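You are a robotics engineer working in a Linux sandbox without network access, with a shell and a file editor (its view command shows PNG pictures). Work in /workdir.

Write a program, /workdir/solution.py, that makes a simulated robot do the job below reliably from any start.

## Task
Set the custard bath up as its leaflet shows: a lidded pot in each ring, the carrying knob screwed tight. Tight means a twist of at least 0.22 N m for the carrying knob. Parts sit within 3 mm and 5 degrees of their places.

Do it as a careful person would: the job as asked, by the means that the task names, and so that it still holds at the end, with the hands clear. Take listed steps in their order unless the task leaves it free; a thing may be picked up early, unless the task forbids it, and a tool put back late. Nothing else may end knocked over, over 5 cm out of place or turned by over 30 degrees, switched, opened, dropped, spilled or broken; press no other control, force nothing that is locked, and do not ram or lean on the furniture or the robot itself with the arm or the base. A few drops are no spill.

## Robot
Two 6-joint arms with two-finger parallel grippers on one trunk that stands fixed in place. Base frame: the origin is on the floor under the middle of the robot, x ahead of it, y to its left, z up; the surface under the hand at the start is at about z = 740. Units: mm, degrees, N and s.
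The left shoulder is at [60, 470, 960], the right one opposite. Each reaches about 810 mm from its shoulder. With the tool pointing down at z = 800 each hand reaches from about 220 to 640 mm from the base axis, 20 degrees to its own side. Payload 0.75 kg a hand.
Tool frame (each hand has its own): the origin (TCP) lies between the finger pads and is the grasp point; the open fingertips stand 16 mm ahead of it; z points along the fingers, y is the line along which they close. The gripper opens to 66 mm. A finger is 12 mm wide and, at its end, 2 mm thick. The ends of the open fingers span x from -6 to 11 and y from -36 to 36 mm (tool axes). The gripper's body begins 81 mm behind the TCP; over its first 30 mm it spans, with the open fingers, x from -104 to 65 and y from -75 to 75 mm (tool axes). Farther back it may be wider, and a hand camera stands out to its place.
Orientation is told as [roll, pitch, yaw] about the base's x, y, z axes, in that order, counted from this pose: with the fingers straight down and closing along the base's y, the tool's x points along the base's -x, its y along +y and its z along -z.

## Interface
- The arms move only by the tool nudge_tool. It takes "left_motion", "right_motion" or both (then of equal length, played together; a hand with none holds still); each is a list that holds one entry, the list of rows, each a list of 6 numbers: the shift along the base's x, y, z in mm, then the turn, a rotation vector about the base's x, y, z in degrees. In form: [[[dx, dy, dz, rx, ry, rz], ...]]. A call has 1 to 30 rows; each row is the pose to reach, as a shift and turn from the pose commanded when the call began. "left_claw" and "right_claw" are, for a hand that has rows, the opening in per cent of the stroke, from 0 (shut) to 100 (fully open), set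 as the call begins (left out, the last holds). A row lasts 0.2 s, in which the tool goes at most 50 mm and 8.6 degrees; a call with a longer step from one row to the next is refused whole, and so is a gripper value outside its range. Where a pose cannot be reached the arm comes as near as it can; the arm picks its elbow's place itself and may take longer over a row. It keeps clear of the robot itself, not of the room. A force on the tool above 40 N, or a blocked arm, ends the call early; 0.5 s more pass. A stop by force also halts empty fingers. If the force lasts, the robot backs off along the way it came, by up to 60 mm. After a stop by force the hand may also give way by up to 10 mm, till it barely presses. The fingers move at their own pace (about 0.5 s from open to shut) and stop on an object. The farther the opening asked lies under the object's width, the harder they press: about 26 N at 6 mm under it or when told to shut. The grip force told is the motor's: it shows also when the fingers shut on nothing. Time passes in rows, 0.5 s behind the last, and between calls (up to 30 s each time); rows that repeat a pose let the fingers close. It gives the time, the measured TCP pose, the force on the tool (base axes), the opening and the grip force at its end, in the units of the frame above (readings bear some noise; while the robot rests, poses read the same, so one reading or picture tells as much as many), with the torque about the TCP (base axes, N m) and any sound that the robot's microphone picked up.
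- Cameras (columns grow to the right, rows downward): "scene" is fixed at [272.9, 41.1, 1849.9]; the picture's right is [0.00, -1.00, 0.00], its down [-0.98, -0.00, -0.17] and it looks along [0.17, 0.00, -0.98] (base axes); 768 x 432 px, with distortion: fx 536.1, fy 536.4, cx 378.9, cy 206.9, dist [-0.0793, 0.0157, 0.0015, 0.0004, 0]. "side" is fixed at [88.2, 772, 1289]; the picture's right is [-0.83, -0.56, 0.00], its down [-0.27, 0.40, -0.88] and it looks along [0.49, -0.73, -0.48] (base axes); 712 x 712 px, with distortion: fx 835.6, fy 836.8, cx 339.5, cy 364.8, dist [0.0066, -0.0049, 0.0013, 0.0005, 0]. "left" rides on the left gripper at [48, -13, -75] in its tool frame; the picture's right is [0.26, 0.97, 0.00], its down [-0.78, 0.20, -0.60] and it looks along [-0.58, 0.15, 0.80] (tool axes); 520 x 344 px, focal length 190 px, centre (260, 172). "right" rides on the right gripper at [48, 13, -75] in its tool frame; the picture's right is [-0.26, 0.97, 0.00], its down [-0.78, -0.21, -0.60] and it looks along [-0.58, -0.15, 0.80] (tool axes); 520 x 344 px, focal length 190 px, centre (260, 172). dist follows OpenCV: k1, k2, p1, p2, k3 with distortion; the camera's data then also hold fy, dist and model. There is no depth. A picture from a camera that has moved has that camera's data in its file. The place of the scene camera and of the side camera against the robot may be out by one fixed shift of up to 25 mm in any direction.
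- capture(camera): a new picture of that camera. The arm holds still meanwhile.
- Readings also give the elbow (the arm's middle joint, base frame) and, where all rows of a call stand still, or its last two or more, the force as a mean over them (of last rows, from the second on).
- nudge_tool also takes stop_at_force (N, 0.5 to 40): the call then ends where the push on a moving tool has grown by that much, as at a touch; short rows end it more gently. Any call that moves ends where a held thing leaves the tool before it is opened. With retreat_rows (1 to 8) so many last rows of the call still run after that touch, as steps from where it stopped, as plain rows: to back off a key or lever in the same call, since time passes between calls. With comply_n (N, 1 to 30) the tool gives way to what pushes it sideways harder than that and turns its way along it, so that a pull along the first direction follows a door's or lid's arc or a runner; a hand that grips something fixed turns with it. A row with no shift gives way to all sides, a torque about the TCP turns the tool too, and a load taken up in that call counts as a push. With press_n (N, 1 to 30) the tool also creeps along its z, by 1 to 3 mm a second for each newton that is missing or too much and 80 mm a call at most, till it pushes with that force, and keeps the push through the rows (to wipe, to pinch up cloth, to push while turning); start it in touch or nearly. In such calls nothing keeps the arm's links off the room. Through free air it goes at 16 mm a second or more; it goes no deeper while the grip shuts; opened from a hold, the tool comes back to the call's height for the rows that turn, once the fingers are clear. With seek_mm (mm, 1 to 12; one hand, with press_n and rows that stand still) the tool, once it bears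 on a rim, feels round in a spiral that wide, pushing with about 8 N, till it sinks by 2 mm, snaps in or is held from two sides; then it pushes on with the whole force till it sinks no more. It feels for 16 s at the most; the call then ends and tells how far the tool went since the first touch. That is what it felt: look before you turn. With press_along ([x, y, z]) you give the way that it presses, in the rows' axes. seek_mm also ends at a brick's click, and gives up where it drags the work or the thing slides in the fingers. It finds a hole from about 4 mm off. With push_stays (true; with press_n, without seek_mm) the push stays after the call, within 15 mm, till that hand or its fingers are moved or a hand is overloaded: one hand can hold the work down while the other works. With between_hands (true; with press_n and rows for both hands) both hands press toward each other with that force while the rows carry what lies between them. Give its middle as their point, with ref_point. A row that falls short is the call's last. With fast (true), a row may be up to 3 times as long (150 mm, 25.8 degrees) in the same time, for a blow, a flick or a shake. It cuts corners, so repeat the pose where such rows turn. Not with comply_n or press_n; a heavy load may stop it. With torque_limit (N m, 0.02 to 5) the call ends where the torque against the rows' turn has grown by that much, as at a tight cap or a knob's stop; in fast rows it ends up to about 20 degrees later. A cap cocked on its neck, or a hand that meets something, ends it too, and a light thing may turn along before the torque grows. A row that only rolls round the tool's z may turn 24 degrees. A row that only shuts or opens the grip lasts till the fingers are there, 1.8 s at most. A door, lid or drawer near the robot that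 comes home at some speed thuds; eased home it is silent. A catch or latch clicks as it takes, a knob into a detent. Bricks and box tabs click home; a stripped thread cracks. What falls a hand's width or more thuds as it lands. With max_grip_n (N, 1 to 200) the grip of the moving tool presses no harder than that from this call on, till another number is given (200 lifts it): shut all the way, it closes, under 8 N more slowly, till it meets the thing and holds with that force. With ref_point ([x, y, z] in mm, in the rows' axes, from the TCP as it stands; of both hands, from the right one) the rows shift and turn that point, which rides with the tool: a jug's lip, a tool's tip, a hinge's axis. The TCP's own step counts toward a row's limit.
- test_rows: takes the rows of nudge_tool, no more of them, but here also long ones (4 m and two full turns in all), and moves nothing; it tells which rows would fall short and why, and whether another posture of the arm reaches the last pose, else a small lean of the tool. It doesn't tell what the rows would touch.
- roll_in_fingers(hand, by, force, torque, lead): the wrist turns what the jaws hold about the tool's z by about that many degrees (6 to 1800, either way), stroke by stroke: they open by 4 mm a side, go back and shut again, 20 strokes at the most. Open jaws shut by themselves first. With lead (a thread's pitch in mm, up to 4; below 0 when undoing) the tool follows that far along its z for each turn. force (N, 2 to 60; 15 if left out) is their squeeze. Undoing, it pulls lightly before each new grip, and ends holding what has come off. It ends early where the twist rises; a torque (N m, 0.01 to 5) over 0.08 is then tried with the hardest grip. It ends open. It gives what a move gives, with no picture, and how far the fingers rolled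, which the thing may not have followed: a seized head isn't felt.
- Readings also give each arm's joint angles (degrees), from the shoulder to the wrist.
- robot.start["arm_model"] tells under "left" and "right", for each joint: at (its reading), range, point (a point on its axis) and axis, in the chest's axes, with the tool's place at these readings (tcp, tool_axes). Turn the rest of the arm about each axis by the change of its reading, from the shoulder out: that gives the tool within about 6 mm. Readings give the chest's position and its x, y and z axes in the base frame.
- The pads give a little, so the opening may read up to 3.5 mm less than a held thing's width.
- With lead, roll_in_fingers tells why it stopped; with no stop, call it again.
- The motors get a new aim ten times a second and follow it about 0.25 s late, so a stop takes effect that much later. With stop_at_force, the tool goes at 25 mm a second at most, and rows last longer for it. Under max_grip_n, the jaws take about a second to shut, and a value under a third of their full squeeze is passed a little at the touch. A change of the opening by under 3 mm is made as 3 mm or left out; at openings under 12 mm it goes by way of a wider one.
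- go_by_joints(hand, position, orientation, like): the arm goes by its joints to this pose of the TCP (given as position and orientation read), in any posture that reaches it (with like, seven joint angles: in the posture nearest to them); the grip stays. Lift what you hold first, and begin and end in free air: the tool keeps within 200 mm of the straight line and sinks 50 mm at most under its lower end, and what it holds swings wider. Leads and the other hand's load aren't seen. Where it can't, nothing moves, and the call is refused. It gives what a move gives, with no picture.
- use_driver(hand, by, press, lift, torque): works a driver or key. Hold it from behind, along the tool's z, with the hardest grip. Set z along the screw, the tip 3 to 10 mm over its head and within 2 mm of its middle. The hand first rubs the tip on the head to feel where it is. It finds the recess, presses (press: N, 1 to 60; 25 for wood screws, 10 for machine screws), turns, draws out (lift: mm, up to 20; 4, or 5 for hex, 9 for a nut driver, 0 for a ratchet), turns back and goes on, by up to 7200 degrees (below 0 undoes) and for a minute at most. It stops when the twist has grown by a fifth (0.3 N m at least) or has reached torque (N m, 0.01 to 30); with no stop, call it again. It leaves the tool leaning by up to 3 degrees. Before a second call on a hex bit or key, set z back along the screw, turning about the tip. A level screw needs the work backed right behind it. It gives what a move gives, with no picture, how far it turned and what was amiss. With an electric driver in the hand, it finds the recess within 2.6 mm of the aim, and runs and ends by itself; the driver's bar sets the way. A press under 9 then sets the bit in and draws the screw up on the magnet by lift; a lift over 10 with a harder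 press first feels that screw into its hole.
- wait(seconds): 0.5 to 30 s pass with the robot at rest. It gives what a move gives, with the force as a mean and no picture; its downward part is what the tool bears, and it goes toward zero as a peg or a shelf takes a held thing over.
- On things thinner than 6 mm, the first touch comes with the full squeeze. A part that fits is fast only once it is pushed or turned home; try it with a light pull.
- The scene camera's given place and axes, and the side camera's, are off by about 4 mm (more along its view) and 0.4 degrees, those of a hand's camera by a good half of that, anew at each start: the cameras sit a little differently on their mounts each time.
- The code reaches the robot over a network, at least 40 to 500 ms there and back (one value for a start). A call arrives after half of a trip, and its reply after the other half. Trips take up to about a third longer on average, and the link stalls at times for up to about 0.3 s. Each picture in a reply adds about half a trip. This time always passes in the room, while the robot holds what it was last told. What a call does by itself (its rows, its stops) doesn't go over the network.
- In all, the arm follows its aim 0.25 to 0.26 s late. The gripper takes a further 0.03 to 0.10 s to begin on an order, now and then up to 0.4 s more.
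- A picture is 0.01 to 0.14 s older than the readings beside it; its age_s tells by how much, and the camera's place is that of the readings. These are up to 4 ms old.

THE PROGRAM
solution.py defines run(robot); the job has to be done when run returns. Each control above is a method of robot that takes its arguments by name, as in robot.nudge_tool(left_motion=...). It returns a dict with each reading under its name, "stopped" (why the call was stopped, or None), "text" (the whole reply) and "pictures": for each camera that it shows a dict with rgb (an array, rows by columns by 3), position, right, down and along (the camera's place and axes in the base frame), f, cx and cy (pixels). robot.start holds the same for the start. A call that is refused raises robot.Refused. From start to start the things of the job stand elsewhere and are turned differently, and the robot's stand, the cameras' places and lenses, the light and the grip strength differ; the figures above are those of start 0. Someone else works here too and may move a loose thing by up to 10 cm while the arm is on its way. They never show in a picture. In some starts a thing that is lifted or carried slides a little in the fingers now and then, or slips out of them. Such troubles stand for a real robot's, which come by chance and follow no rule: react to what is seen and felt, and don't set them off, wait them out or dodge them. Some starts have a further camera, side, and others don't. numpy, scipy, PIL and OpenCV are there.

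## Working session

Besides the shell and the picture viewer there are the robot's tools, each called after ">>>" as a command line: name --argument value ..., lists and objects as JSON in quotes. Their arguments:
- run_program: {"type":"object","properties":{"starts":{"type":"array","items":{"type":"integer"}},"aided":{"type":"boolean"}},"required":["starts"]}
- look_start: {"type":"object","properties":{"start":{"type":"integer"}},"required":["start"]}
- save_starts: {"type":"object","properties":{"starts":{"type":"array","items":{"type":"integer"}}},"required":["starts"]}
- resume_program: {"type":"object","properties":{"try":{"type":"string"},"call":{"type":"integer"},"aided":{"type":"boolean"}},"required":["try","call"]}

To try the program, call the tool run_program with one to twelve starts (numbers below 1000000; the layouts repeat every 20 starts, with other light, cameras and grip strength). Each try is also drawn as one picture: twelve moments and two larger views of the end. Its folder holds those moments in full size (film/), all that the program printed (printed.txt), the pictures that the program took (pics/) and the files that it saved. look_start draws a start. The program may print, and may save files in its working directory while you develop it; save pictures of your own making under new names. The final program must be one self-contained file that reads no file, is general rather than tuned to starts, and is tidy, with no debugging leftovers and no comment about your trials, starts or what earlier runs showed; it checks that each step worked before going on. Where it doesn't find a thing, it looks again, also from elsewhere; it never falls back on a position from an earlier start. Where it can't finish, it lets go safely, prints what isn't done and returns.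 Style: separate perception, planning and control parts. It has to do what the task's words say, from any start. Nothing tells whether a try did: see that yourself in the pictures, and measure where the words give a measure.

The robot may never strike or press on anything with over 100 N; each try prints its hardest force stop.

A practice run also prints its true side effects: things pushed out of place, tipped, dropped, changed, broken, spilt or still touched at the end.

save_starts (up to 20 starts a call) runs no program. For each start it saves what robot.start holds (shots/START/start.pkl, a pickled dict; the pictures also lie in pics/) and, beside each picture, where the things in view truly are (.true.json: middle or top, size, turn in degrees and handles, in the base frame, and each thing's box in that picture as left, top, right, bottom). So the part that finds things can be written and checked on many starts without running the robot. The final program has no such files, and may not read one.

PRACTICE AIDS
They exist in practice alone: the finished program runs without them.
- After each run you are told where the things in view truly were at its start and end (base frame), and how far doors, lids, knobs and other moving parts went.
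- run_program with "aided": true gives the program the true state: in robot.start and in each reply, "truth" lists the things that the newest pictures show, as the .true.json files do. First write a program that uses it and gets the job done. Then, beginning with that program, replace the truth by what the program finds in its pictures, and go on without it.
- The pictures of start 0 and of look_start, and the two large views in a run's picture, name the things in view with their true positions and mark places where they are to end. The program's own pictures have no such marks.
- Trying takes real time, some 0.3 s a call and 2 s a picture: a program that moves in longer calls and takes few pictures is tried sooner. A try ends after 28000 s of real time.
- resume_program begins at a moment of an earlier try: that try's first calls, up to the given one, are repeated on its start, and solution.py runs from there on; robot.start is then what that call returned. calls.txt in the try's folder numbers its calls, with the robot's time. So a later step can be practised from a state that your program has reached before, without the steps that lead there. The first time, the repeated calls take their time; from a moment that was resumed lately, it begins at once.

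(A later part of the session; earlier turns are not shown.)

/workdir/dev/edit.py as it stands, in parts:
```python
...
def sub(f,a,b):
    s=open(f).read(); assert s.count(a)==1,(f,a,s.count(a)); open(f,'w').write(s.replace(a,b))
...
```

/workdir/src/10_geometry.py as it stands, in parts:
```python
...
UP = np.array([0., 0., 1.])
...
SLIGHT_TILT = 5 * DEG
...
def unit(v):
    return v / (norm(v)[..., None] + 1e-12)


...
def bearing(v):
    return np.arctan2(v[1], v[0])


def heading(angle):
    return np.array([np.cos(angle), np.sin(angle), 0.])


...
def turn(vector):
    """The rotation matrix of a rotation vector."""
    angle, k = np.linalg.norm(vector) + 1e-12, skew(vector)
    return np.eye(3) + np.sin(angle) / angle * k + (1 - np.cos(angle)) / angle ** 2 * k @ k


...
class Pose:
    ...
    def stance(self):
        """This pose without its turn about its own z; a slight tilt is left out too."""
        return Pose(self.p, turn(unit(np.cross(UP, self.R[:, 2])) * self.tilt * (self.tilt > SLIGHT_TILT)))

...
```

```bash
cd /workdir; cat src/60_job.py src/35_eyes.py
```

```text
# ======================================================================================================
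# The job
# ======================================================================================================

POST_SEATS = {TRIVET: 5., SLEEVE: 32., HOLDER: 47.}     # heights above the pan's foot
KNOB_STARTED, KNOB_HOME = 120., 113.
POT_SEAT, LID_SEAT = -32.4, 52.3                        # heights above the holder's foot and the pot's
FIRM_TWIST, LEAST_TWIST = .42, .33                      # N m as read, which includes the wrist's own friction
STROKE_END = 150 * DEG
ATTEMPTS = 6
BEARABLE_COSTS = (4, 8, 14, np.inf)                     # how much worse than the best a hold may be, try by try


class Job:
    """The steps of the leaflet. Each one can be begun again after trouble."""

    def __init__(self, robot):
        self.refusal = robot.Refused
        self.estimate = Estimate()
        self.eyes = Eyes(robot, self.estimate)
        self.handler = Handler(Rig(robot, self.estimate), self.eyes)
        self.pan, self.holder, self.knob = map(self.estimate.first, (PAN, HOLDER, KNOB))
        self.pan_home, self.pots, self.lids = None, [], {}

    def steps(self):
        yield 'get the arms ready', self.prepare
        yield 'find the pan', self.sight_pan
        yield 'draw the pan within reach', self.draw_pan_near
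        for kind, height in POST_SEATS.items():
            yield f'put the {kind.name} on the post', partial(self.fit, kind, self.post_seat(height))
        yield 'start the knob on its thread', self.start_knob
        yield 'screw the knob tight', self.tighten_knob
        for number in range(4):
            yield f'set pot {number + 1} in its ring', self.fit_pot
        for number in range(4):
            yield f'put the lid on pot {number + 1}', partial(self.fit_lid, number)
        yield 'look the bath over', self.inspect
        yield 'slide the pan back to where it stood', self.push_pan_back
        yield 'take the hands clear', self.handler.park

    def attempt(self, step):
        unseen = []
        for left in reversed(range(ATTEMPTS)):
            try:
                self.free_hands()
                return step()
            except (Trouble, self.refusal) as trouble:
                if not left:
                    raise
                print(f'{trouble}; trying again')
                if isinstance(trouble, Unseen) and trouble.part is not self.pan and not trouble.part.hand:
                    if trouble.part in unseen:
                        self.estimate.note_fall(trouble.part)
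                    unseen.append(trouble.part)

    def free_hands(self):
        """Puts a held part aside, or else straight down."""
        for part in self.estimate.parts:
            arm = self.handler.arms.get(part.hand)
            if arm:
                with suppress(Trouble):
                    self.handler.put_aside(arm, part, self.handler.resting_spots(part))
            if part.hand:
                self.handler.let_down(arm, part)

    # -- finding the parts

    def prepare(self):
        for hand, arm in self.handler.arms.items():
            arm.start_at(rest_joints(hand))
            if not self.eyes.calibrate(hand):
                arm.roll(60 * DEG, WIDEST_ROLL)
                self.eyes.calibrate(hand)

    def sight_pan(self):
        """Views the whole pan from both hands, which also shows how far their readings are out."""
        self.survey(PAN)
        for hand in HANDS:
            views = self.handler.viewpoints(self.estimate.pose(self.pan)(UP * 40), 160, [hand])
            if not any([self.eyes.look(hand, [self.pan])[0] for _ in views]):
                raise Unseen(self.pan)
        self.pan_home = self.estimate.pose(self.pan).p

    def loose(self, kind):
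        return [part for part in self.estimate.known if part.kind is kind and not part.fitted]

    def survey(self, kind):
        """Finds what has moved or fallen, and gives the loose parts of a kind."""
        def missing():
            return PAN if self.pan.lost else None if self.loose(kind) else kind

        self.handler.park()
        self.eyes.view_scene()
        for part in self.estimate.parts:
            if part.fallen or (part.lost and part.kind is missing() and part is not self.pan):
                self.find_fallen(part)
        for hand, arm in self.handler.arms.items():
            for posture in search_postures(hand):
                if missing():
                    self.handler.travel(arm, posture)
                    self.eyes.search_below(hand)
        if missing():
            raise Trouble(f'the {missing().name} is nowhere to be seen')
        return self.loose(kind)

    def find_fallen(self, part):
        """Takes a close look at one lead after the other, until the part is surely found."""
        kind, estimate, obstacles, best = part.kind, self.estimate, Obstacles.of(self.estimate), FAIR_CLOSE_SCORE
        for lead in self.eyes.leads(part):
            beneath = obstacles.lift_needed(np.array([(*lead[:2], TABLE_Z)]), kind.radius, 0)
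            levels = TABLE_Z + np.arange(4, np.clip(beneath, 0, 80) + 12, 16)
            with suppress(Trouble):
                viewpoints = self.handler.viewpoints(np.r_[lead[:2], levels.mean() + 20], 75 + kind.radius)
                hands, views = zip(*[(hand, self.eyes.close_view(hand, part)) for hand in viewpoints])
                seen = self.eyes.make_out(part, views, lead, levels)
                if seen.score > best:
                    best = seen.score
                    estimate.put(part, seen.pose, doubt(1.5, 2, 3, 3), estimate.riding(hands[-1], seen.pose.p))
            if best > SURE_CLOSE_SCORE:
                break
        part.fallen = False

    # -- the pan

    def draw_pan_near(self):
        self.survey(PAN)
        pose = self.estimate.pose(self.pan)
        spot = work_spot(pose, Obstacles.of(self.estimate, self.estimate.bath))
        if min(norm(WORK_SPOT - pose.p), norm(spot - pose.p)) < 40:
            return
        hold, yaw = choose_rim_grip(pose.p, spot, Obstacles.of(self.estimate, [self.pan]))
        arm = self.handler.approach(self.pan, hold, yaw, approach_opening(PAN))
        self.handler.pinch(arm, PAN)
        try:
            self.handler.slide_pan(arm, spot, short=8)
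        finally:
            arm.slacken()
            arm.set_fingers(PAN.grip_width + RELEASE_GAP)
        self.handler.leave_pan(arm)

    def push_pan_back(self):
        self.survey(PAN)
        place = self.estimate.pose(self.pan).p
        if norm(self.pan_home - place) < 35:
            return
        hold, yaw = choose_push(place, self.pan_home, Obstacles.of(self.estimate, [self.pan]))
        arm = self.handler.approach(self.pan, hold, yaw, FULL_OPENING, STAND_OFF)
        arm.line(arm.tool.shifted(STAND_OFF * heading(yaw)), 3, free=False)
        try:
            self.handler.slide_pan(arm, self.pan_home, short=22)
        finally:
            arm.line(arm.tool.shifted(-15 * heading(yaw)), free=False)
        self.handler.leave_pan(arm)

    # -- parts that are set in place

    def nearest(self, kind, seat):
        return min(self.survey(kind), key=lambda part: norm(self.handler.offset(part, seat)))

    def fetch(self, part, seat):
        """Brings a part above its seat, and gives the arm and the part.

        Where no hold does well for that, the part is first put down within easy reach of the hand that can seat it.
        """
        handler, estimate, kind, rise = self.handler, self.estimate, part.kind, seat.depth + HOVER
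        for bearable in BEARABLE_COSTS:
            pose, obstacles = estimate.pose(part), Obstacles.of(estimate, [part])
            direct, detours = seating_choices(kind, pose, seat.pose(estimate), rise, obstacles), []
            least, hand = easiest_seating(kind, seat.pose(estimate), rise, obstacles)
            if not any(cost < least + bearable for cost, *_ in direct):
                spots = handler.resting_spots(part, hand)
                detours = regrasp_choices(kind, pose, spots, obstacles)
            arm = handler.take(part, *cheapest(detours or direct, f'no hand can take the {kind.name} where it is'))
            if not detours:
                handler.bring(arm, part, seat)
                return arm, part
            handler.put_aside(arm, part, spots)
            self.draw_pan_near()
            part = self.nearest(kind, seat) if part.lost else part
        raise Trouble(f'no hand can bring the {kind.name} to its place')

    def post_seat(self, height):
        return Seat(self.pan, UP * height, POST_TOP - height, slack=6)

    def sits(self, part, seat):
        offset, tilt = self.handler.offset(part, seat), self.estimate.pose(part).tilt
        return (not part.lost and abs(offset[2]) < seat.play and norm(offset[:2]) < seat.slack
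                and tilt < (8 if seat.base is self.pan else 4) * DEG)

    def fit(self, kind, seat):
        """Sets the nearest loose part of a kind into a seat, and checks how it sits."""
        handler, estimate, part = self.handler, self.estimate, self.nearest(kind, seat)
        if not self.sits(part, seat):
            arm, part = self.fetch(part, seat)
            handler.lower(arm, part, seat)
            handler.leave(arm, part)
        if not self.sits(part, seat):
            raise Trouble(f'the {kind.name} does not sit right')
        aside = handler.offset(part, seat) * (1, 1, 0) * (seat.base is not self.pan)
        pose = Pose(seat.pose(estimate).p + aside, turn_z(estimate.pose(part).yaw))
        estimate.put(part, pose, doubt(.4, .6, .4, 1), estimate.following(self.pan, pose.p))
        part.fitted = True
        return part

    def fit_pot(self):
        """Fills the farthest free ring. The pot's play in it makes up for half of the holder's play on the post."""
        holder, pots = self.estimate.pose(self.holder), [self.estimate.pose(pot).p for pot in self.pots]
        free = [ring for ring in RING_CENTRES if all(norm((holder(ring) - pot)[:2]) > POT.radius for pot in pots)]
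        ring = max(free, key=lambda ring: norm(holder(ring) - SHOULDER['right']))
        askew = np.clip(wrap(self.estimate.pose(self.pan).yaw - holder.yaw, HOLDER.period), -3 * DEG, 3 * DEG)
        seat = Seat(self.holder, turn_z(askew / 2) @ ring + UP * POT_SEAT, 3 - POT_SEAT, slack=2.6)
        self.pots.append(self.fit(POT, seat))

    def fit_lid(self, number):
        self.lids[number] = self.fit(LID, Seat(self.pots[number], UP * LID_SEAT, 6, slack=3))

    def inspect(self):
        """Looks from above whether every lid is still on its pot, and puts back those that aren't."""
        groups = [[lid] for lid in self.lids.values()]
        self.estimate.loosen(self.estimate.bath, doubt(1.5, 0, 0, 1))
        seen = [self.eyes.look(hand, *groups)
                for hand in self.handler.viewpoints(self.estimate.pose(self.pan)(UP * 80), 130)]
        for (number, lid), there in zip(list(self.lids.items()), np.any(seen, axis=0)):
            if not there:
                self.estimate.note_fall(lid)
                self.fit_lid(number)

    # -- the knob

    def start_knob(self):
        """Sets the knob on the stud, gives it a first turn and tries with a light pull whether the thread has it."""
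        handler, seat = self.handler, replace(self.post_seat(KNOB_STARTED), play=2)
        arm, knob = self.fetch(self.nearest(KNOB, seat), seat)
        arm.roll(-STROKE_END - arm.joints[5], 16 * DEG)
        handler.lower(arm, knob, seat)
        cocked = arm.roll(2 * STROKE_END, 12 * DEG, torque_limit=.2)
        before = arm.tool
        arm.line(before.shifted(UP * 6), free=False)
        if arm.tool.p[2] > before.p[2] + 3.5:
            handler.rise(arm, 20)
            raise Trouble('the thread did not take the knob')
        arm.line(before, free=False)
        if cocked:
            arm.roll(-STROKE_END - arm.joints[5], 8 * DEG, torque_limit=.3)
            handler.rise(arm, 20)
            raise Trouble('the knob binds on its first turn')
        handler.release(arm, knob)
        knob.fitted = True

    def tighten_knob(self):
        handler, estimate, knob, seat = self.handler, self.estimate, self.knob, self.post_seat(KNOB_HOME)
        arm = min(handler.arms.values(), key=lambda arm: norm(arm.tool.p - estimate.pose(knob).p))
        hold = rolling_hold(arm.hand)
        for _ in range(14):
            arm.roll(-STROKE_END - arm.joints[5], WIDEST_ROLL)
            estimate.loosen(estimate.bath, doubt(1, 0, 0, 1.5))
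            handler.expect(arm, estimate.bath)
            place = seat.pose(estimate).p + UP * np.clip(handler.offset(knob, seat)[2], 0, KNOB_STARTED - KNOB_HOME)
            handler.reach(arm, hold.tool(Pose(place), (arm.tool @ hold.grip).yaw), KNOB.name)
            handler.grasp(arm, knob, KNOB)
            twist = self.snug(arm) if arm.roll(2 * STROKE_END, 8 * DEG, torque_limit=.15) else 0
            handler.release(arm, knob)
            if twist > LEAST_TWIST:
                estimate.loosen(estimate.bath, doubt(1, 0, 0, 6))
                handler.expect(arm, estimate.bath)
                if handler.offset(knob, seat)[2] > seat.play:
                    raise Trouble('the knob binds before it is home')
                return
        raise Trouble('the knob does not come tight')

    def snug(self, arm):
        """Turns the seated knob on by degrees, bearing down so that the pan stays put. Gives the twist reached."""
        arm.line(arm.tool.shifted(UP * -6), free=False)
        twists = [0]
        while max(twists) < FIRM_TWIST and len(twists) < 22:
            arm.roll(DEG, .4 * DEG)
            twists.append(arm.twist)
        return max(twists)


def run(robot):
    job = Job(robot)
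    steps = list(job.steps())
    try:
        while steps:
            job.attempt(steps[0][1])
            steps.pop(0)
    except (Trouble, robot.Refused) as trouble:
        print(f'Giving up: {trouble}. Not done: {"; ".join(name for name, _ in steps)}.')
        with suppress(Trouble, robot.Refused):
            job.free_hands()
            job.handler.park()
TABLE_MIDDLE, TABLE_HALF, TABLE_BACK = np.array([460., 0., 0.]), (270, 560), 730
LEAST_SCORE = {PAN: .48, TRIVET: .58, LID: .57, SLEEVE: .55, POT: .56, KNOB: .65, HOLDER: .3}
FAIR_CLOSE_SCORE, SURE_CLOSE_SCORE = .62, .8
# How far a held part may slide and turn in the fingers: between any two pictures, and now and then.
GRIP_CREEP = np.r_[.5, .1, .5, np.array([.5, 1.2, .4]) * DEG]
GRIP_SLIDE = np.r_[3, .3, 3, np.array([3, 12, 2]) * DEG]


class Eyes:
    """Takes the pictures and keeps the estimate true to them."""

    def __init__(self, robot, estimate):
        self.robot, self.estimate = robot, estimate
        self.overview, self.last_shown = None, {}

    def _picture(self, camera):
        return Picture(self.robot.capture(camera=camera)['pictures'][camera])

    def _hand_picture(self, hand):
        picture = self._picture(hand)
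        self.estimate.cover_fingers(hand, picture)
        return picture

    def calibrate(self, hand):
        """Finds how a hand's camera sits, from the fingers in its picture."""
        picture = self._picture(hand)
        mount = tool_at(hand, self.estimate.joints[hand]).inverse @ picture.given_pose
        fit = fit_fingers(picture, mount, self.estimate.openings[hand])
        self.estimate.mounts[hand] = fit.pose.inverse
        return fit.support > .8

    # -- parts that are about where they are expected

    def look(self, hand, *groups):
        """Takes a picture from a hand. Gives for each group of parts, which move as one, whether it is seen."""
        estimate, picture = self.estimate, self._hand_picture(hand)
        pinch = estimate.tool(hand) @ Pose(PAD)
        for part in estimate.parts:
            if part.hand == hand:
                estimate.loosen([part], GRIP_CREEP, pinch)
        found = estimate.observe(hand, picture, estimate.known)

        def seen(group):
            if mostly_found(group, found):
                return True
            if group[0].hand:
                return estimate.seek(hand, picture, group, GRIP_SLIDE, pinch)
            return estimate.seek(hand, picture, group, doubt(5, 0, 0, 4))

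        return [seen(group) for group in groups]

    def view_scene(self):
        """Checks by a picture from above that the loose parts are where they were, and looks for those that aren't."""
        estimate, picture = self.estimate, self._picture('scene')
        estimate.scene_camera.anchor = picture.given_pose
        self.overview = Searcher(picture, estimate.pose(estimate.scene_camera))
        for part in [part for part in estimate.known if self._stands_free(part) and not self._overview_shows(part)]:
            part.lost = True
        self._search(self.overview, TABLE_MIDDLE, TABLE_HALF, partial(estimate.following, estimate.scene_camera))
        self.last_shown.update({part: self.overview for part in estimate.known})

    def _has_room(self, kind, place, but=()):
        return all(norm((place - self.estimate.pose(other).p)[:2]) > .7 * (kind.radius + other.kind.radius)
                   for other in self.estimate.known if other not in but and not other.fitted)

    def _stands_free(self, part):
        pose = self.estimate.pose(part)
        return pose.tilt < SLIGHT_TILT and not part.fitted and self._has_room(part.kind, pose.p, [part])

    def _overview_shows(self, part):
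        turns = np.arange(-44, 45, 4) * DEG if part.kind is PAN else [0]
        pose = self.estimate.pose(part).upright()
        sighting = self.overview.best_near(part.kind, pose, 22, turns)
        return sighting.score > LEAST_SCORE[part.kind] and abs(wrap(sighting.pose.yaw - pose.yaw)) < 14 * DEG

    # -- lost parts that stand upright

    def search_below(self, hand):
        camera = self.estimate.camera(hand)
        ray = camera.R @ (0, -.45, 1)
        middle = (camera.p + ray * (BOARD_Z - camera.p[2]) / ray[2]) * (1, 1, 0)
        view = Searcher(self._hand_picture(hand), camera)
        self._search(view, middle, (170, 170), partial(self.estimate.riding, hand))

    def _search(self, view, middle, half_size, follows):
        """Looks for the lost parts. `follows` tells how a point's error depends on that of the camera."""
        for kind in STOCK:
            lost = [part for part in self.estimate.parts if part.kind is kind and part.lost and not part.fallen]
            level = TABLE_Z if kind is PAN else BOARD_Z
            for sighting in view.find(kind, middle + UP * level, half_size) if lost else []:
                place = sighting.pose.p
                if lost and sighting.score > LEAST_SCORE[kind] and place[0] < TABLE_BACK and self._has_room(kind, place):
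                    rows, ray = follows(place), place - view.camera.p
                    rows[:3] -= np.outer(ray / ray[2], rows[2])
                    rows[3:5] = 0
                    self._place(lost.pop(), sighting.pose, rows)

    def _place(self, part, pose, follows):
        estimate = self.estimate
        if part.kind is not PAN:
            height = 5 if part in self.last_shown else 1.2
            estimate.put(part, pose, doubt(4, height, .3, {HOLDER: 5, KNOB: 13}.get(part.kind, 0)), follows)
            return
        before = estimate.pose(part)
        pose = Pose(pose.p, turn_z(before.yaw + wrap(pose.yaw - before.yaw, PAN.period)))
        estimate.put(part, pose, doubt(4, .3, .1, 4), follows)
        for rider in estimate.bath[1:]:
            moved = pose @ before.inverse @ estimate.pose(rider)
            estimate.put(rider, moved, doubt(1, .5, .3, 1), estimate.following(part, moved.p))

    # -- parts that have fallen

    def _twins(self, part):
        return [other for other in self.estimate.known if other.kind is part.kind and other is not part]

    def leads(self, part):
        """Places that are worth a close look for a fallen part, as the picture from above suggests them."""
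        kind, middle = part.kind, TABLE_MIDDLE + UP * BOARD_Z
        twins = [self.estimate.pose(twin).p for twin in self._twins(part)]
        places = [sighting.pose(kind.mesh.middle) for sighting in self.overview.find(kind, middle, TABLE_HALF)
                  if sighting.score > .9 * LEAST_SCORE[kind] and sighting.pose.p[0] < TABLE_BACK
                  and all(norm(sighting.pose.p - twin) > kind.radius for twin in twins)][:1]
        if part in self.last_shown:
            novelties = list(self.overview.novelties(self.last_shown[part], kind, middle, TABLE_HALF)[:2])
            places = places + novelties if kind in (TRIVET, HOLDER) else novelties + places
            places.append(np.r_[self.estimate.pose(part).p[:2], BOARD_Z])
        return places

    def close_view(self, hand, part):
        """A hand's view without the part's twins, which might be taken for it."""
        estimate, picture = self.estimate, self._hand_picture(hand)
        found = estimate.observe(hand, picture, [other for other in estimate.known if other is not part])
        for twin in self._twins(part):
            corners = (estimate.camera(hand).inverse @ estimate.pose(twin))(part.kind.mesh.corners)
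            if found.get(twin, True) and corners[:, 2].min() > 20:
                picture.cover(corners, 1)
        return Searcher(picture, estimate.camera(hand), on_bare_wood=False)

    def make_out(self, part, views, lead, levels):
        """The likeliest way in which a fallen part lies on one of these levels, by close views of a lead."""
        kind, ray = part.kind, lead - self.overview.camera.p

        def on_the_ray(pose):
            return pose.shifted((lead + ray * (pose(kind.mesh.middle)[2] - lead[2]) / ray[2]) * (1, 1, 0))

        poses = [on_the_ray(kind.mesh.resting(axes).shifted(UP * z)) for axes in attitudes(kind) for z in levels]
        rough = [best_first([view.best_near(kind, pose, 30 + kind.radius / 2, slack=3) for pose in poses])[:9]
                 for view in views]
        bodies = partial(self.estimate.bodies, but=[part])
        return best_first([settle(kind, sighting.pose, views, bodies) for sighting in sum(rough, [])])[0]
```

```bash
cd /workdir; cat src/25_search.py; cat dev/lie.py; cat dev/build.py; cat dev/harness.py
```

```text
# A colour is told by its brightness against the wood, red over green and green over blue, all as logarithms.
# Each material has a usual colour and a spread about it.
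COLOURS = {
    'steel': ((.3, .04, .04), (.45, .08, .11)), 'black': ((-.8, .04, .02), (.3, .12, .15)),
    'white': ((.5, .07, .08), (.3, .08, .11)), 'cream': ((.45, .05, .1), (.25, .07, .09)),
    'clay': ((-.2, .42, .35), (.35, .12, .16)), 'custard': ((.1, .19, .61), (.3, .09, .13)),
    'red': ((-.25, .88, .2), (.45, .22, .16)), 'blue': ((-.3, -.12, -.2), (.45, .18, .15)),
    'wood': ((0, .23, .31), (.4, .07, .07)), 'anything': ((0, 0, 0), (9, 9, 9))}

SPREAD_ON_DISC = np.array([heading(2.4 * i) * np.sqrt(i / 80) for i in range(1, 81)])


def log_colours(rgb):
    logs = np.log(rgb + 6)
    colours = np.stack([logs.mean(2), logs[..., 0] - logs[..., 1], logs[..., 1] - logs[..., 2]], -1)
    wood = (abs(colours[..., 1] - .3) < .17) & (abs(colours[..., 2] - .36) < .16)
    colours[..., 0] -= np.median(colours[..., 0][wood] if wood.mean() > .02 else colours[..., 0])
    return colours


@dataclass
class Sighting:
    pose: Pose
    score: float


def best_first(sightings):
    return sorted(sightings, key=lambda sighting: -sighting.score)


class Searcher:
    """Looks through one picture for parts, by their lines and colours."""

    def __init__(self, picture, camera, on_bare_wood=True):
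        self.picture, self.camera, self.on_bare_wood = picture, camera, on_bare_wood
        self.colours = colours = log_colours(picture.rgb)
        self.likeness = {material: np.where(picture.clear, 30 / (30 + norm((colours - usual) / spread) ** 4), .3)
                         for material, (usual, spread) in COLOURS.items()}

    def _cells(self, points):
        return self.picture.cells(self.picture.project(self.camera.inverse(points)))

    def roughness(self, place, radius):
        """About zero where a level disc shows nothing but bare wood of one shade."""
        cells = self._cells(place + SPREAD_ON_DISC * radius)
        return self.colours[cells].std(0).sum() + 1 - self.likeness['wood'][cells].mean()

    def novelties(self, earlier, kind, middle, half_size):
        """Places on a level rectangle, the likeliest first, where such a part has turned up since an earlier view."""
        xs, ys = (np.arange(-half, half, 3) for half in half_size)
        places = middle + np.stack(np.meshgrid(xs, ys, 0), -1)[:, :, 0]
        changed = norm(cv2.GaussianBlur(self.colours - earlier.colours, (0, 0), 1) / (.22, .1, .1)) > 1
        alike = np.max([self.likeness[material] for material in set(kind.mesh.materials)], axis=0)
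        evidence = cv2.GaussianBlur((changed * alike)[self._cells(places)], (0, 0), kind.radius / 4)
        peaks = (evidence == cv2.dilate(evidence, np.ones((9, 9)))) & (evidence > max(.3 * evidence.max(), .01))
        return places[peaks][np.argsort(-evidence[peaks])]

    def scores(self, kind, pose, shifts, slack):
        """From 0 to 1: how well the picture shows such a part at the pose, moved by each of the level shifts."""
        mesh, seen = PAN_WITH_ANYTHING if kind is PAN else kind.mesh, self.camera.inverse @ pose
        moves = shifts @ self.camera.R[:2]
        if seen.p[2] < 25:
            return np.zeros(len(shifts))

        def spots(points, tangents):
            pixels, normals, motion = self.picture.project_edges(seen, points, tangents)
            return pixels + np.einsum('nij,sj->sni', motion[..., :3], moves, optimize=True), normals

        lines = self.picture.line_strength(*spots(*outline_samples(self.picture, mesh, seen, 100)), slack)
        points, materials = face_samples(mesh, seen, 60)
        rows, columns = self.picture.cells(spots(points, points)[0])
        groups = {material: materials == material for material in set(materials)}
        colour = np.average([self.likeness[m][rows[:, g], columns[:, g]].mean(1) for m, g in groups.items()],
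                            axis=0, weights=[np.sqrt(g.sum()) for g in groups.values()])
        scores = (lines.sum(1) / max(lines.shape[1], 1)) ** .6 * colour ** .4
        if self.on_bare_wood:
            ground = SPREAD_ON_DISC * (kind.radius + 14)
            ground = ground[unhidden(seen(ground), [(mesh, seen)])]
            bare = self.likeness['wood'][self.picture.cells(spots(ground, ground)[0])].sum(1) / max(len(ground), 1)
            scores *= (.3 + .7 * bare) ** (len(ground) / 100)
        return scores

    def best_near(self, kind, pose, size, turns=(0,), slack=1):
        """The best sighting within a level square round a pose, turned by any of these angles."""
        step = 1.4 * slack ** .7 * norm(pose.p - self.camera.p) / self.picture.focal[0]
        axis = np.linspace(-size / 2, size / 2, max(int(size / step) + 1, 5))
        shifts = np.stack(np.meshgrid(axis, axis), -1).reshape(-1, 2)
        poses = [pose @ Pose(R=turn_z(angle)) for angle in turns]
        scores = np.array([self.scores(kind, turned, shifts, slack) for turned in poses])
        which, shift = np.unravel_index(scores.argmax(), scores.shape)
        return Sighting(poses[which].shifted(np.r_[shifts[shift], 0]), scores.max())

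    def find(self, kind, middle, half_size):
        """Sightings of upright parts of a kind on a level rectangle, the best first."""
        size = min(.2 * norm(middle - self.camera.p), 2 * kind.radius + 10)
        xs, ys = (size * np.arange(-round(half / size), round(half / size) + 1) for half in half_size)
        turns = np.arange(0, kind.period, 10 * DEG) if kind is HOLDER else [0.]
        rough = [self.best_near(kind, Pose(middle + (x, y, 0)), size, turns) for x in xs for y in ys]
        turns = np.arange(0, kind.period + 1e-6, 4 * DEG)
        fine = [self.best_near(kind, sighting.pose, max(size / 10, 8), turns)
                for sighting in best_first(rough)[:4 if kind.period else 16]]
        kept = []
        for sighting in best_first(fine):
            if all(norm(sighting.pose.p - other.pose.p) > 1.5 * kind.radius for other in kept):
                kept.append(sighting)
        return kept


def attitudes(kind):
    """Axes in which a part may come to rest after a fall, close enough together to begin a fit from."""
    tilts = np.arange(0, 61, 12) if kind in (TRIVET, HOLDER) else np.arange(0, 181, 15)
    turns = np.arange(0, 90, 10) * DEG if kind is HOLDER else [0]
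    return [turn(heading(azimuth) * tilt) @ turn_z(angle) for tilt in tilts * DEG for angle in turns
            for azimuth in np.linspace(0, 2 * np.pi, int(19 * np.sin(tilt) + 1.01), endpoint=False)]


def settle(kind, pose, views, bodies):
    """Fits a part to several views from a rough pose. `bodies` gives the other things in a camera's frame."""
    supports = []
    for spread, view in itertools.product((1, .6, .3), views):
        covariance = np.diag(spread * np.repeat([5, 8 * DEG], 3)) ** 2
        fit = fit_mesh(view.picture, kind.mesh, view.camera.inverse @ pose, covariance, bodies(view.camera), .25)
        pose = view.camera @ fit.pose if fit else pose
        supports.append(fit.support if fit else .3)
    scores = [view.best_near(kind, pose, 4).score for view in views]
    return Sighting(pose, np.mean(supports[-len(views):] + scores))
"""lie.py kind tilt n: plans the recovery of a toppled part at random places"""
from plan import *
kind=KINDS[sys.argv[1]]; tilt=float(sys.argv[2])*DEG; rs=np.random.RandomState(1)
for n in range(int(sys.argv[3])):
    E=layout(n)
    for out,part,seat in jobplan(E,-90*DEG):
        if part.kind is kind and (kind not in(POT,LID) or sum(p.fitted for p in E.parts if p.kind is kind)==n%4): break
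        E.put(part,seat.pose(E),np.zeros(6)); part.fitted=True
    O=Obstacles.of(E,[part]); a=E.pose(part).p
    while 1:
        p=a+(WORK_SPOT-a)*rs.rand()+rs.randn(3)*40; p[2]=TABLE_Z
        if O.gap(p[None])>kind.radius+12: break
    az=rs.uniform(0,360); E.put(part,kind.mesh.resting(turn_z(az*DEG)@turn_y(tilt)).shifted(p),np.zeros(6)); t=time.time()
    try: r=fetch(E,part,seat)
    except Trouble as e: r='!!! '+str(e)
    print(p[:2].round(),round(az),r,round(time.time()-t))
"""build.py final | dev [last=N] [extra.py ...] | resume RUN:STEP [last=N] [extra.py ...]"""
import sys,glob,base64,zlib
src='\n\n\n'.join(open(f).read().strip('\n') for f in sorted(glob.glob('/workdir/src/*.py')))+'\n'
extra=sys.argv[2:]
if sys.argv[1]=='resume':
    import pickle
    run,_,step=extra.pop(0).partition(':'); d=glob.glob(f'/workdir/runs/{run}')[0]
    S=next(m for m in pickle.load(open(d+'/marks.pkl','rb')) if m['step']==int(step))
    total=sum(l[:1].isdigit() or l.lstrip()[:1].isdigit() for l in open(d+'/calls.txt')); last=pickle.load(open(d+'/marks.pkl','rb'))[-1]['call']
    print('resume at call',S['call'],'of',last,'; calls.txt lines',total)
    src+='\nimport base64,zlib,pickle\n_STATE=pickle.loads(zlib.decompress(base64.b64decode(%r)))\n'%base64.b64encode(zlib.compress(pickle.dumps(S)))
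if extra and extra[0].startswith('last='): src+='\n_LAST=%s\n'%extra.pop(0)[5:]
if sys.argv[1]!='final':
    src+=''.join('\n\n'+open(f).read() for f in extra+['/workdir/dev/harness.py'])
compile(src,'s','exec'); open('/workdir/solution.py','w').write(src); print(src.count('\n'),'lines')
import pickle as _pickle, traceback as _tb, time as _time
_LOG=[]; _print=print; _JOB=[]; _TRACE=[]
np.set_printoptions(precision=1,suppress=True,linewidth=200)
def print(*a): _print(len(_LOG),*a); _t(*a)
def _clock(): return round(next((e['reply']['clock'] for e in _LOG[::-1] if 'clock' in e['reply']),0))
def _t(*a): _TRACE.append(' '.join(map(str,(len(_LOG),)+a)))
def _dump(E): return dict(mean=E.mean.copy(),cov=np.float32(E.covariance) if _dump.small else E.covariance.copy(),joints=dict(E.joints),openings=dict(E.openings),mounts={h:(m.p,m.R) for h,m in E.mounts.items()},parts=[(p.anchor.p,p.anchor.R,p.hand,p.fitted,p.lost) for p in E.parts+[E.scene_camera]])
_dump.small=True
def _state():
    J=_JOB[0]; P=J.estimate.parts
    return dict(est=dict(_dump(J.estimate),cov=J.estimate.covariance.copy()),arms={h:(a.aim.p,a.aim.R,a.sag.copy(),a.friction.copy()) for h,a in J.handler.arms.items()},home=J.pan_home,lids={k:P.index(v) for k,v in J.lids.items()},pots=[P.index(p) for p in J.pots])
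def _load(J,S):
    E=J.estimate; d=S['est']; E.mean=d['mean']; E.covariance=np.float64(d['cov']); E.mounts={h:Pose(*m) for h,m in d['mounts'].items()}
    for q,(p,R,h,f,l) in zip(E.parts+[E.scene_camera],d['parts']): q.anchor=Pose(p,R); q.hand=h; q.fitted=f; q.lost=l
    for h,(p,R,s,f) in S['arms'].items(): a=J.handler.arms[h]; a.aim=Pose(p,R); a.sag=s; a.friction=f
    J.pan_home=S['home']; J.lids={k:E.parts[v] for k,v in S['lids'].items()}; J.pots=[E.parts[k] for k in S['pots']]
_init=Job.__init__
def _i(self,robot):
    _init(self,robot); _JOB.append(self)
    if '_STATE' in globals(): _load(self,_STATE)
Job.__init__=_i
_steps=Job.steps; _MARKS=[]
def _s(self):
    for n,(name,f) in enumerate(_steps(self)):
        if n<globals().get('_STATE',{}).get('step',0) or n>globals().get('_LAST',99): continue
        def g(n=n,name=name,f=f):
            _MARKS.append(dict(_state(),step=n,call=len(_LOG))); _t('STEP',n,name,'t',_clock()); return f()
        yield name,g
Job.steps=_s
class _Rec:
    def __init__(s,r): s._r=r; s.start=r.start; s.Refused=r.Refused
    def __getattr__(s,name):
        def f(**k):
            r=getattr(s._r,name)(**k)
            _LOG.append(dict(name=name,args=k,reply=r))
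            x=[l for l in r['text'].split('\n') if l and not l.startswith(('left_','right_','chest','clock','taken','stops so')) and 'joints allow' not in l]
            if x or r['stopped']: print('   !',str(x or r['stopped'])[:160])
            return r
        return f
_follow=Arm.follow
def _f(self,path,**k):
    q0=self.joints; n=len(_LOG); sag=self.sag.copy(); fr=self.friction.copy()
    try: return _follow(self,path,**k)
    finally:
        if len(_LOG)>n: _LOG[-1]['move']=dict(hand=self.hand,start=q0,path=np.array(path),end=self.joints,sag=sag,friction=fr,free=k.get('free',True),held=[p.kind.name for p in self.estimate.parts if p.hand==self.hand])
Arm.follow=_f
_observe=Estimate.observe
def _o(self,hand,pic,parts):
    b=_dump(self); f=_observe(self,hand,pic,parts)
    _LOG[-1].setdefault('obs',[]).append(dict(before=b,after=self.mean.copy(),found={self.parts.index(p):bool(v) for p,v in f.items()})); return f
Estimate.observe=_o
def _wrap(cls,name,after):
    old=getattr(cls,name)
    def new(self,*a,**k):
        r=old(self,*a,**k); after(self,r,*a,**k); return r
    setattr(cls,name,new)
def _off(H,part,seat): return f'{part.kind.name} off {H.offset(part,seat)} tilt {H.estimate.pose(part).tilt/DEG:.1f}'
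_wrap(Estimate,'seek',lambda s,r,hand,pic,parts,*a: _t('  seek',parts[0].kind.name,r))
_wrap(Eyes,'_place',lambda s,r,part,pose,f: _t('  placed',part.kind.name,s.estimate.parts.index(part),pose.p,round(pose.yaw/DEG)))
_wrap(Handler,'approach',lambda s,r,part,hold,yaw,*a,**k: _t('  at',part.kind.name,hold.hand,'lean',round(np.arccos(-r.tool.R[2,2])/DEG),'az',round(yaw/DEG),'q',r.joints/DEG,s.estimate.pose(part).p))
_wrap(Handler,'pinch',lambda s,r,arm,kind: _t('  pinch',kind.name,arm.opening))
_wrap(Handler,'_line_up',lambda s,r,arm,part,seat,yaw: _t('  lined',_off(s,part,seat)))
_wrap(Handler,'_sink',lambda s,r,arm,part,seat,yaw: (_t if r else print)('  sunk',r,_off(s,part,seat)))
_wrap(Job,'sits',lambda s,r,part,seat: norm(s.handler.offset(part,seat))<60 and _t('  set',_off(s.handler,part,seat)))
_wrap(Handler,'put_aside',lambda s,r,arm,part,spots: _t('  aside',part.kind.name,s.estimate.pose(part).p,round(s.estimate.pose(part).tilt/DEG),'lost'*part.lost))
_wrap(Eyes,'leads',lambda s,r,part: _t('  leads',*r))
def _mo(s,r,part,views,lead,levels):
    T=[t for t in _LOG[-1]['reply'].get('truth',[]) if t['name'].endswith(part.kind.name)]; m=r.pose(part.kind.mesh.middle); T=min(T,key=lambda t:norm(t['centre']-m),default=None)
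    print('  made out',part.kind.name,m.round(),'tilt',round(r.pose.tilt/DEG),'score %.2f'%r.score,*(['true',T['centre'],T['tilt']] if T else []))
    _LOG[-1]['make_out']=dict(part=s.estimate.parts.index(part),cams=[(v.camera.p,v.camera.R) for v in views],clear=[v.picture.clear for v in views],lead=lead,levels=levels,est=_dump(s.estimate),pose=(r.pose.p,r.pose.R),scene=(s.overview.camera.p,s.overview.camera.R))
_wrap(Eyes,'make_out',_mo)
_wrap(Job,'snug',lambda s,r,arm: print('  twist',round(r,3)))
_run=run
def run(robot):
    t=_time.time()
    try: _run(_Rec(robot))
    except Exception: print(_tb.format_exc()[-700:])
    finally:
        print('pics',sum(e['name']=='capture' for e in _LOG),'clock',_clock(),'real s',round(_time.time()-t),'cpu',round(_time.process_time()))
        _MARKS.append(dict(_state(),step=99,call=len(_LOG)))
        _pickle.dump((robot.start,_LOG),open('log.pkl','wb')); _pickle.dump(_MARKS,open('marks.pkl','wb')); open('trace.txt','w').write('\n'.join(_TRACE)+'\n')
```

```bash
cd /workdir; cat src/30_estimate.py
```

```text
# How far an arm's readings may be from the truth: joint offsets, bending under the arm's weight, the hand's
# seat on the wrist, the shoulder's place, and a rest that changes as the arm moves.
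JOINT_OFFSETS, BENDING, HAND_SEAT, ARM_SEAT, REST = (slice(6 * i, 6 * i + 6) for i in range(5))
ARM_DOUBT = np.r_[np.array([.6, .6, .6, 2, 2, 2]) * DEG, np.array([0, .3, .5, 1, 1, 0]) * DEG,
                  [1.5] * 3, [1 * DEG] * 3, [3] * 3, [.3 * DEG] * 3, [.7] * 3, [.15 * DEG] * 3]


def doubt(sideways, height, tilt, yaw):
    """Standard deviations of a pose; the angles are given in degrees."""
    return np.array([sideways, sideways, height, tilt * DEG, tilt * DEG, yaw * DEG])


FIT_NOISE = np.diag(doubt(.15, .2, .25, .25) ** 2)
FIT_RESERVE = .04       # the share of a variance that no single fit takes away, since it may have mistaken a line


class Part:
    """One thing of the job. Its anchor is a pose in the base frame, or in the frame of the hand that holds it."""

    def __init__(self, kind, slots):
        self.kind, self.slots = kind, slots
        self.anchor, self.hand = Pose(), None
        self.lost = True        # where it is isn't known
        self.fallen = False     # it is lost and may be lying any way up
        self.fitted = False     # it is in its place in the bath


class Estimate:
    """A Kalman filter over the errors of both arms' readings and the poses of all parts."""

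    def __init__(self):
        self.mean, self.covariance = np.zeros(0), np.zeros((0, 0))
        self.arm_slots = {hand: self._extend(ARM_DOUBT) for hand in HANDS}
        self.joints, self.openings, self.mounts = {}, {}, {}
        self.parts = [Part(kind, self._extend(np.zeros(6))) for kind, count in STOCK.items() for _ in range(count)]
        self.scene_camera = Part(None, self._extend(doubt(14, 14, 0, .5)))

    def _extend(self, deviations):
        slots = np.arange(len(deviations)) + len(self.mean)
        self.mean = np.pad(self.mean, (0, len(slots)))
        self.covariance = np.pad(self.covariance, (0, len(slots)))
        self.covariance[slots, slots] = deviations ** 2
        return slots

    # -- the arms

    def note_reading(self, hand, joints, opening):
        if hand in self.joints:
            step = tool_at(hand, self.joints[hand]).step_to(tool_at(hand, joints))
            kept = np.exp(-norm(step[:3]) / 200 - norm(step[3:]) / (50 * DEG))
            slots = self.arm_slots[hand][REST]
            self.mean[slots] *= kept
            self.covariance[slots] *= kept
            self.covariance[:, slots] *= kept
            self.covariance[slots, slots] += (1 - kept ** 2) * ARM_DOUBT[REST] ** 2
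        self.joints[hand], self.openings[hand] = joints, opening

    def note_load(self, hand, share=1.):
        """The load on a hand has changed, and so has the way the arm bends."""
        slots = self.arm_slots[hand][REST]
        self.covariance[slots, slots] += (share * ARM_DOUBT[REST]) ** 2

    def tool(self, hand, joints=None):
        """Where the tool truly is at these joint readings, or at the latest."""
        joints = self.joints[hand] if joints is None else joints
        errors = self.mean[self.arm_slots[hand]]
        pose = tool_at(hand, joints + errors[JOINT_OFFSETS] + errors[BENDING] * weight_torques(hand, joints))
        seat = Pose(SHOULDER[hand]).moved(errors[ARM_SEAT]) @ Pose(-SHOULDER[hand])
        return (seat @ pose @ Pose().moved(errors[HAND_SEAT])).moved(errors[REST])

    def joints_to_reach(self, hand, goal):
        """The joint readings at which the tool truly is at `goal`."""
        joints = joints_for(hand, goal)
        for _ in range(3):
            joints = joints_for(hand, tool_at(hand, joints).moved(self.tool(hand, joints).step_to(goal)))
        return joints

    def riding(self, hand, point):
        """How the step of a point that rides with the tool follows from the unknowns."""
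        tool, joints = self.tool(hand), self.joints[hand]
        by_joint = arm_jacobian(hand, joints)
        rows = np.zeros((6, len(self.mean)))
        rows[:, self.arm_slots[hand]] = carry_step(np.eye(3), point - tool.p) @ np.c_[
            by_joint, by_joint * weight_torques(hand, joints), carry_step(tool.R, np.zeros(3)),
            carry_step(np.eye(3), tool.p - SHOULDER[hand]), np.eye(6)]
        return rows

    def camera(self, hand):
        return self.tool(hand) @ self.mounts[hand]

    # -- the parts

    @property
    def known(self):
        return [part for part in self.parts if not part.lost]

    @property
    def bath(self):
        return [part for part in self.parts if part.fitted or part.kind is PAN]

    def first(self, kind):
        return next(part for part in self.parts if part.kind is kind)

    def following(self, base, point):
        """How the step of a point that is fixed to a standing part follows from the unknowns."""
        rows = np.zeros((6, len(self.mean)))
        rows[:, base.slots] = carry_step(np.eye(3), point - self.pose(base).p)
        return rows

    def put(self, part, pose, deviations, follows=None, hand=None):
        """Starts a part's estimate afresh at a pose in the base frame.

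        `follows` tells how that pose's error depends on the other unknowns. From now on the part rides with `hand`.
        """
        frame = self.tool(hand).inverse if hand else Pose()
        part.anchor, part.hand, part.lost, part.fallen = frame @ pose, hand, False, False
        self.mean[part.slots] = 0
        self.covariance[part.slots] = self.covariance[:, part.slots] = 0
        if follows is not None:
            self.covariance[part.slots] = follows @ self.covariance
            self.covariance[:, part.slots] = self.covariance @ follows.T
        self.loosen([part], deviations)

    def note_fall(self, part):
        self.put(part, self.pose(part), np.zeros(6))
        part.lost, part.fallen, part.fitted = True, True, False

    def shift(self, parts, shift):
        for part in parts:
            part.anchor = part.anchor.shifted(shift)

    def loosen(self, parts, deviations, pivot=None):
        """The parts may have moved together by so much, in the axes of `pivot` and about its origin."""
        pivot = pivot or Pose(self.pose(parts[0]).p)
        root = np.zeros((len(self.mean), 6))
        for part in parts:
            frame = self.tool(part.hand).R.T if part.hand else np.eye(3)
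            root[part.slots] = carry_step(frame @ pivot.R, frame @ (self.pose(part).p - pivot.p)) * deviations
        self.covariance += root @ root.T

    def grip(self, part):
        """The pose of a held part in the tool's frame."""
        return part.anchor.moved(self.mean[part.slots])

    def pose(self, part):
        return self.tool(part.hand) @ self.grip(part) if part.hand else self.grip(part)

    # -- pictures from the hands

    def _seen_from(self, hand, part):
        """A part's pose in the frame of a hand's camera, and how its step follows from the unknowns."""
        camera, pose = self.camera(hand), self.pose(part)
        rows = -self.riding(hand, pose.p)
        rows[:, part.slots] = np.eye(6)
        if part.hand:
            rows += self.riding(part.hand, pose.p)
            rows[:, part.slots] = carry_step(self.tool(part.hand).R, np.zeros(3))
        return camera.inverse @ pose, carry_step(camera.R.T, np.zeros(3)) @ rows

    def bodies(self, camera, but=()):
        return [(part.kind.mesh, camera.inverse @ self.pose(part)) for part in self.known if part not in but]

    def _fit(self, hand, picture, part):
        """The best fit of a part from several starting poses along its doubtful turns; None if out of sight."""
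        expected, rows = self._seen_from(hand, part)
        if expected.p[2] < 20 or norm(expected.p) > 220 + 2 * part.kind.radius:
            return None
        covariance = rows @ self.covariance @ rows.T + np.diag(doubt(.3, .3, .2, .2) ** 2)
        visible_turns, starts = expected.R[:, :3 if part.kind.period else 2], [expected]
        variances, axes = np.linalg.eigh(visible_turns.T @ covariance[3:, 3:] @ visible_turns)
        angle = (3 if part.kind in (PAN, HOLDER) else 6) * DEG
        for variance, axis in zip(variances, axes.T):
            stride = covariance[:, 3:] @ visible_turns @ axis / variance * angle
            count = min(int(2 * np.sqrt(variance) / angle), 4)
            starts += [expected.moved(stride * k) for k in range(-count, count + 1) if k]
        others = self.bodies(self.camera(hand), [part])
        least_share = .15 if part.hand or part in self.bath else .4
        for mesh in [part.kind.mesh] + [POST_END] * (part.kind is PAN and self.first(TRIVET).hand == hand):
            fit = best_fit(fit_mesh(picture, mesh, start, covariance, others, least_share) for start in starts)
            if fit:
                return best_turn(picture, mesh, expected, covariance, others, fit) if mesh is PAN.mesh else fit
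        return None

    def _absorb(self, hand, part, fit):
        before = self.mean
        for _ in range(3):
            expected, rows = self._seen_from(hand, part)
            shared = self.covariance @ rows.T
            gain = shared @ np.linalg.inv(np.eye(6) + fit.weight @ ((1 + FIT_RESERVE) * rows @ shared + FIT_NOISE))
            wanted = expected.step_to(fit.pose) + rows @ (self.mean - before)
            self.mean = before + gain @ (fit.pull + fit.weight @ wanted)
        self.covariance -= gain @ fit.weight @ shared.T
        self.covariance = (self.covariance + self.covariance.T) / 2

    def cover_fingers(self, hand, picture):
        for piece, side in itertools.product(FINGER_PIECES, (1, -1)):
            picture.cover(self.mounts[hand].inverse(finger_points(piece, side, self.openings[hand])))

    def observe(self, hand, picture, parts):
        """Corrects the estimate by a picture from a hand.

        Gives for each of the parts that is in sight whether it was found about where it was expected.
        """
        found = {}
        waiting = sorted(parts, key=lambda part: -part.kind.radius / norm(self._seen_from(hand, part)[0].p))
        for least_support in (.7, .55):
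            for part in waiting:
                fit = self._fit(hand, picture, part)
                if fit is not None:
                    found[part] = fit.support > least_support and fit.surprise < 5
                    if found[part]:
                        self._absorb(hand, part, fit)
            waiting = [part for part in waiting if not found.get(part)]
        return found

    def seek(self, hand, picture, parts, deviations, pivot=None):
        """Looks farther afield for parts that may have moved together. Gives whether they were found."""
        before = self.mean.copy(), self.covariance.copy()
        self.loosen(parts, deviations, pivot)
        if mostly_found(parts, self.observe(hand, picture, parts)):
            return True
        self.mean, self.covariance = before
        return False


def mostly_found(parts, found):
    return sum(part.kind.radius * (1 if found[part] else -1) for part in parts if part in found) > 0
```

```bash
cd /workdir/dev; cat plan.py; cat edit.py; cat lib.py | head -60
```

```text
"""plan.py starts...: plans the whole job on true layouts with a perfect estimate"""
from lib import *
import json,time
def layout(n):
    E=Estimate(); T={}
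    for f in glob.glob(f'/workdir/shots/{n}/pics/*scene*.true.json'):
        d=json.load(open(f)); d=d if isinstance(d,list) else next(v for v in d.values() if isinstance(v,list))
        for t in d:
            k=NAMES.get(t['name'])
            if k: p=next(p for p in E.parts if p.kind is k and p.lost); E.put(p,Pose((*t['centre'][:2],TABLE_Z if k is PAN else BOARD_Z),turn_z(t['yaw']*DEG)),np.zeros(6))
    return E
def lean(h): return h.hand[0]+'%d'%round(np.arccos(-h.grip.R[2,2])/DEG)
def fetch(E,part,seat):
    k=part.kind; rise=seat.depth+HOVER; out=k.name
    for b in BEARABLE_COSTS:
        pose,O=E.pose(part),Obstacles.of(E,[part]); D=seating_choices(k,pose,seat.pose(E),rise,O); R=[]; c=min([d[0] for d in D],default=np.inf)
        least,hand=easiest_seating(k,seat.pose(E),rise,O)
        if not c<b+least: spots=resting_spots(k,pose.p,O,lambda *a:0,hand); R=regrasp_choices(k,pose,spots,O)
        h,y=cheapest(R or D,'cannot take '+k.name); t0=h.tool(pose.stance(),y).shifted(UP*16)
        if not R:
            t1=h.tool(Pose(seat.pose(E).p+UP*rise),h.setting(seat.pose(E),O,rise)[1]); n=len(carry_path(h,t0,t1,O))
            E.put(part,seat.pose(E),np.zeros(6)); part.fitted=True; return out+' %s:%.1f/%d'%(lean(h),c,n)
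        t1=cheapest(landings(h,spots,O)); carry_path(h,t0,t1.shifted(UP*24),O); p=t1@h.grip; E.put(part,p,np.zeros(6)); out+=' (%.1f %s>%d,%d%s)'%(c,lean(h),*p.p[:2],' t%d'%(p.tilt/DEG) if p.tilt>.1 else '')
    raise Trouble('no way '+out)
def jobplan(E,yaw,off=(0,0,0),upto=99):
    pan=E.parts[0]; home=E.pose(pan).p; O=Obstacles.of(E,[pan]); spot=work_spot(E.pose(pan),O); out=['y%d %s'%(spot[1],lean(choose_rim_grip(home,spot,O)[0]))]
    E.put(pan,Pose(spot+off,turn_z(yaw)),np.zeros(6)); pots=[]
    def near(k,seat): return min([p for p in E.parts if p.kind is k and not p.fitted],key=lambda p:norm(E.pose(p).p-seat.pose(E).p))
    for k,h in [*POST_SEATS.items(),(KNOB,KNOB_HOME)]:
        yield out,E.first(k),Seat(pan,UP*h,POST_TOP-h,6)
    H=E.first(HOLDER)
    for r in sorted(RING_CENTRES,key=lambda r:-norm(E.pose(H)(r)-SHOULDER['right'])):
        s=Seat(H,r+UP*POT_SEAT,3-POT_SEAT,3); pots.append(near(POT,s)); yield out,pots[-1],s
    for p in pots: s=Seat(p,UP*LID_SEAT,6,3); yield out,near(LID,s),s
    out.append('push '+lean(choose_push(E.pose(pan).p,home,Obstacles.of(E,[pan]))[0]))
if __name__=='__main__':
  for n in map(int,sys.argv[1:]):
    rs=np.random.RandomState(n); E=layout(n); yaw=rs.uniform(-115,-65); t=time.time()
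    try:
        for out,part,seat in jobplan(E,yaw*DEG,np.r_[rs.uniform(-8,8,2),0]): out.append(fetch(E,part,seat))
    except Trouble as e: out.append('!!! '+str(e))
    print(n,round(yaw),' | '.join(out),round(time.time()-t))
import os; os.chdir('/workdir/src')
def sub(f,a,b):
    s=open(f).read(); assert s.count(a)==1,(f,a,s.count(a)); open(f,'w').write(s.replace(a,b))
def between(f,a,b,new):
    s=open(f).read(); assert s.count(a)==1,(f,a,s.count(a)); i=s.index(a); j=s.index(b,i+1) if b else len(s); open(f,'w').write(s[:i]+new+s[j:])
"""loads src/*.py as one module plus dev helpers"""
import glob,sys,types,pickle
def source(upto='99'): return '\n\n\n'.join(open(f).read().strip('\n') for f in sorted(glob.glob('/workdir/src/*.py')) if f.split('/')[-1][:2]<=upto)+'\n'
for _f in sorted(glob.glob('/workdir/src/*.py')): exec(compile(open(_f).read(),_f,'exec'),globals())
np.set_printoptions(precision=2,suppress=True,linewidth=200)
def read_pose(h,r): return Pose(r[h+'_position'],Rotation.from_euler('xyz',r[h+'_orientation'],degrees=True).as_matrix()@FINGERS_DOWN)
def overlay(E,h,pic,found=None,s=2,cam=None):
    im=cv2.resize(pic.rgb.astype(np.uint8),None,fx=s,fy=s,interpolation=cv2.INTER_CUBIC)[...,::-1].copy()
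    cs,_=cv2.findContours(cv2.resize(pic.clear,None,fx=s,fy=s,interpolation=cv2.INTER_NEAREST),cv2.RETR_LIST,cv2.CHAIN_APPROX_SIMPLE); cv2.drawContours(im,cs,-1,(255,128,0),1)
    cam=cam or E.camera(h)
    for p in E.known:
        rel=cam.inverse@E.pose(p)
        if rel.p[2]<10: continue
        P,T,sh=edge_samples(pic,p.kind.mesh,rel,E.bodies(cam,[p]))
        f=(found or {}).get(p); c=(0,255,0) if f else (255,255,0) if f is None else (0,0,255)
        for u in pic.project(rel(P)): cv2.circle(im,tuple(((u+.5)*s-.5).round().astype(int)),1 if s>2 else 0,c,-1 if s>2 else 2)
    return im
NAMES={'water bath pan':PAN,'perforated steel trivet':TRIVET,'spacer sleeve':SLEEVE,'four-ring pot holder':HOLDER,'carrying knob':KNOB,'custard pot':POT,'pot lid':LID}
KINDS={k.name:k for k in STOCK}
def restore(d):
    E=Estimate(); E.mean=d['mean'].copy(); E.covariance=np.float64(d['cov']); E.joints=dict(d['joints']); E.openings=dict(d['openings']); E.mounts={h:Pose(*m) for h,m in d['mounts'].items()}
    for q,(p,R,h,f,l) in zip(E.parts+[E.scene_camera],d['parts']): q.anchor=Pose(p,R); q.hand=h; q.fitted=f; q.lost=l
    return E
def runlog(n):
    f=sorted(glob.glob(f'/workdir/runs/{n if "_" in n else n+"*"}/log.pkl'))[-1]; return pickle.load(open(f,'rb'))
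```

```bash
cd /workdir/dev; python - <<'E'
from edit import *
sub('10_geometry.py',"turn(unit(np.cross(UP, self.R[:, 2])) * self.tilt * (self.tilt > SLIGHT_TILT)))","turn(heading(bearing(self.R[:, 2]) + np.pi / 2) * self.tilt * (self.tilt > SLIGHT_TILT)))")
E
(timeout 550 python lie.py knob 180 4 > /tmp/a.txt 2>&1 &  timeout 550 python lie.py knob 60 6 > /tmp/b.txt 2>&1; wait); cat /tmp/a.txt /tmp/b.txt
```

```text
[ 485. -178.] 194 !!! cannot take knob 0
[ 440. -160.] 288 !!! cannot take knob 0
[ 553. -143.] 7 !!! cannot take knob 0
[ 468. -119.] 252 !!! cannot take knob 0
[ 485. -178.] 194 !!! there is no way to carry the knob 1
[ 440. -160.] 288 knob (inf r40>340,-290) r0:0.0/27 1
[ 553. -143.] 7 knob (inf r70>338,-287 t10) r0:0.1/29 1
[ 468. -119.] 252 !!! cannot take knob 0
[ 666. -249.] 193 knob (inf r30>540,-470) r0:0.0/36 1
[ 483. -146.] 334 knob (inf r50>360,-290) r0:0.0/27 1
```

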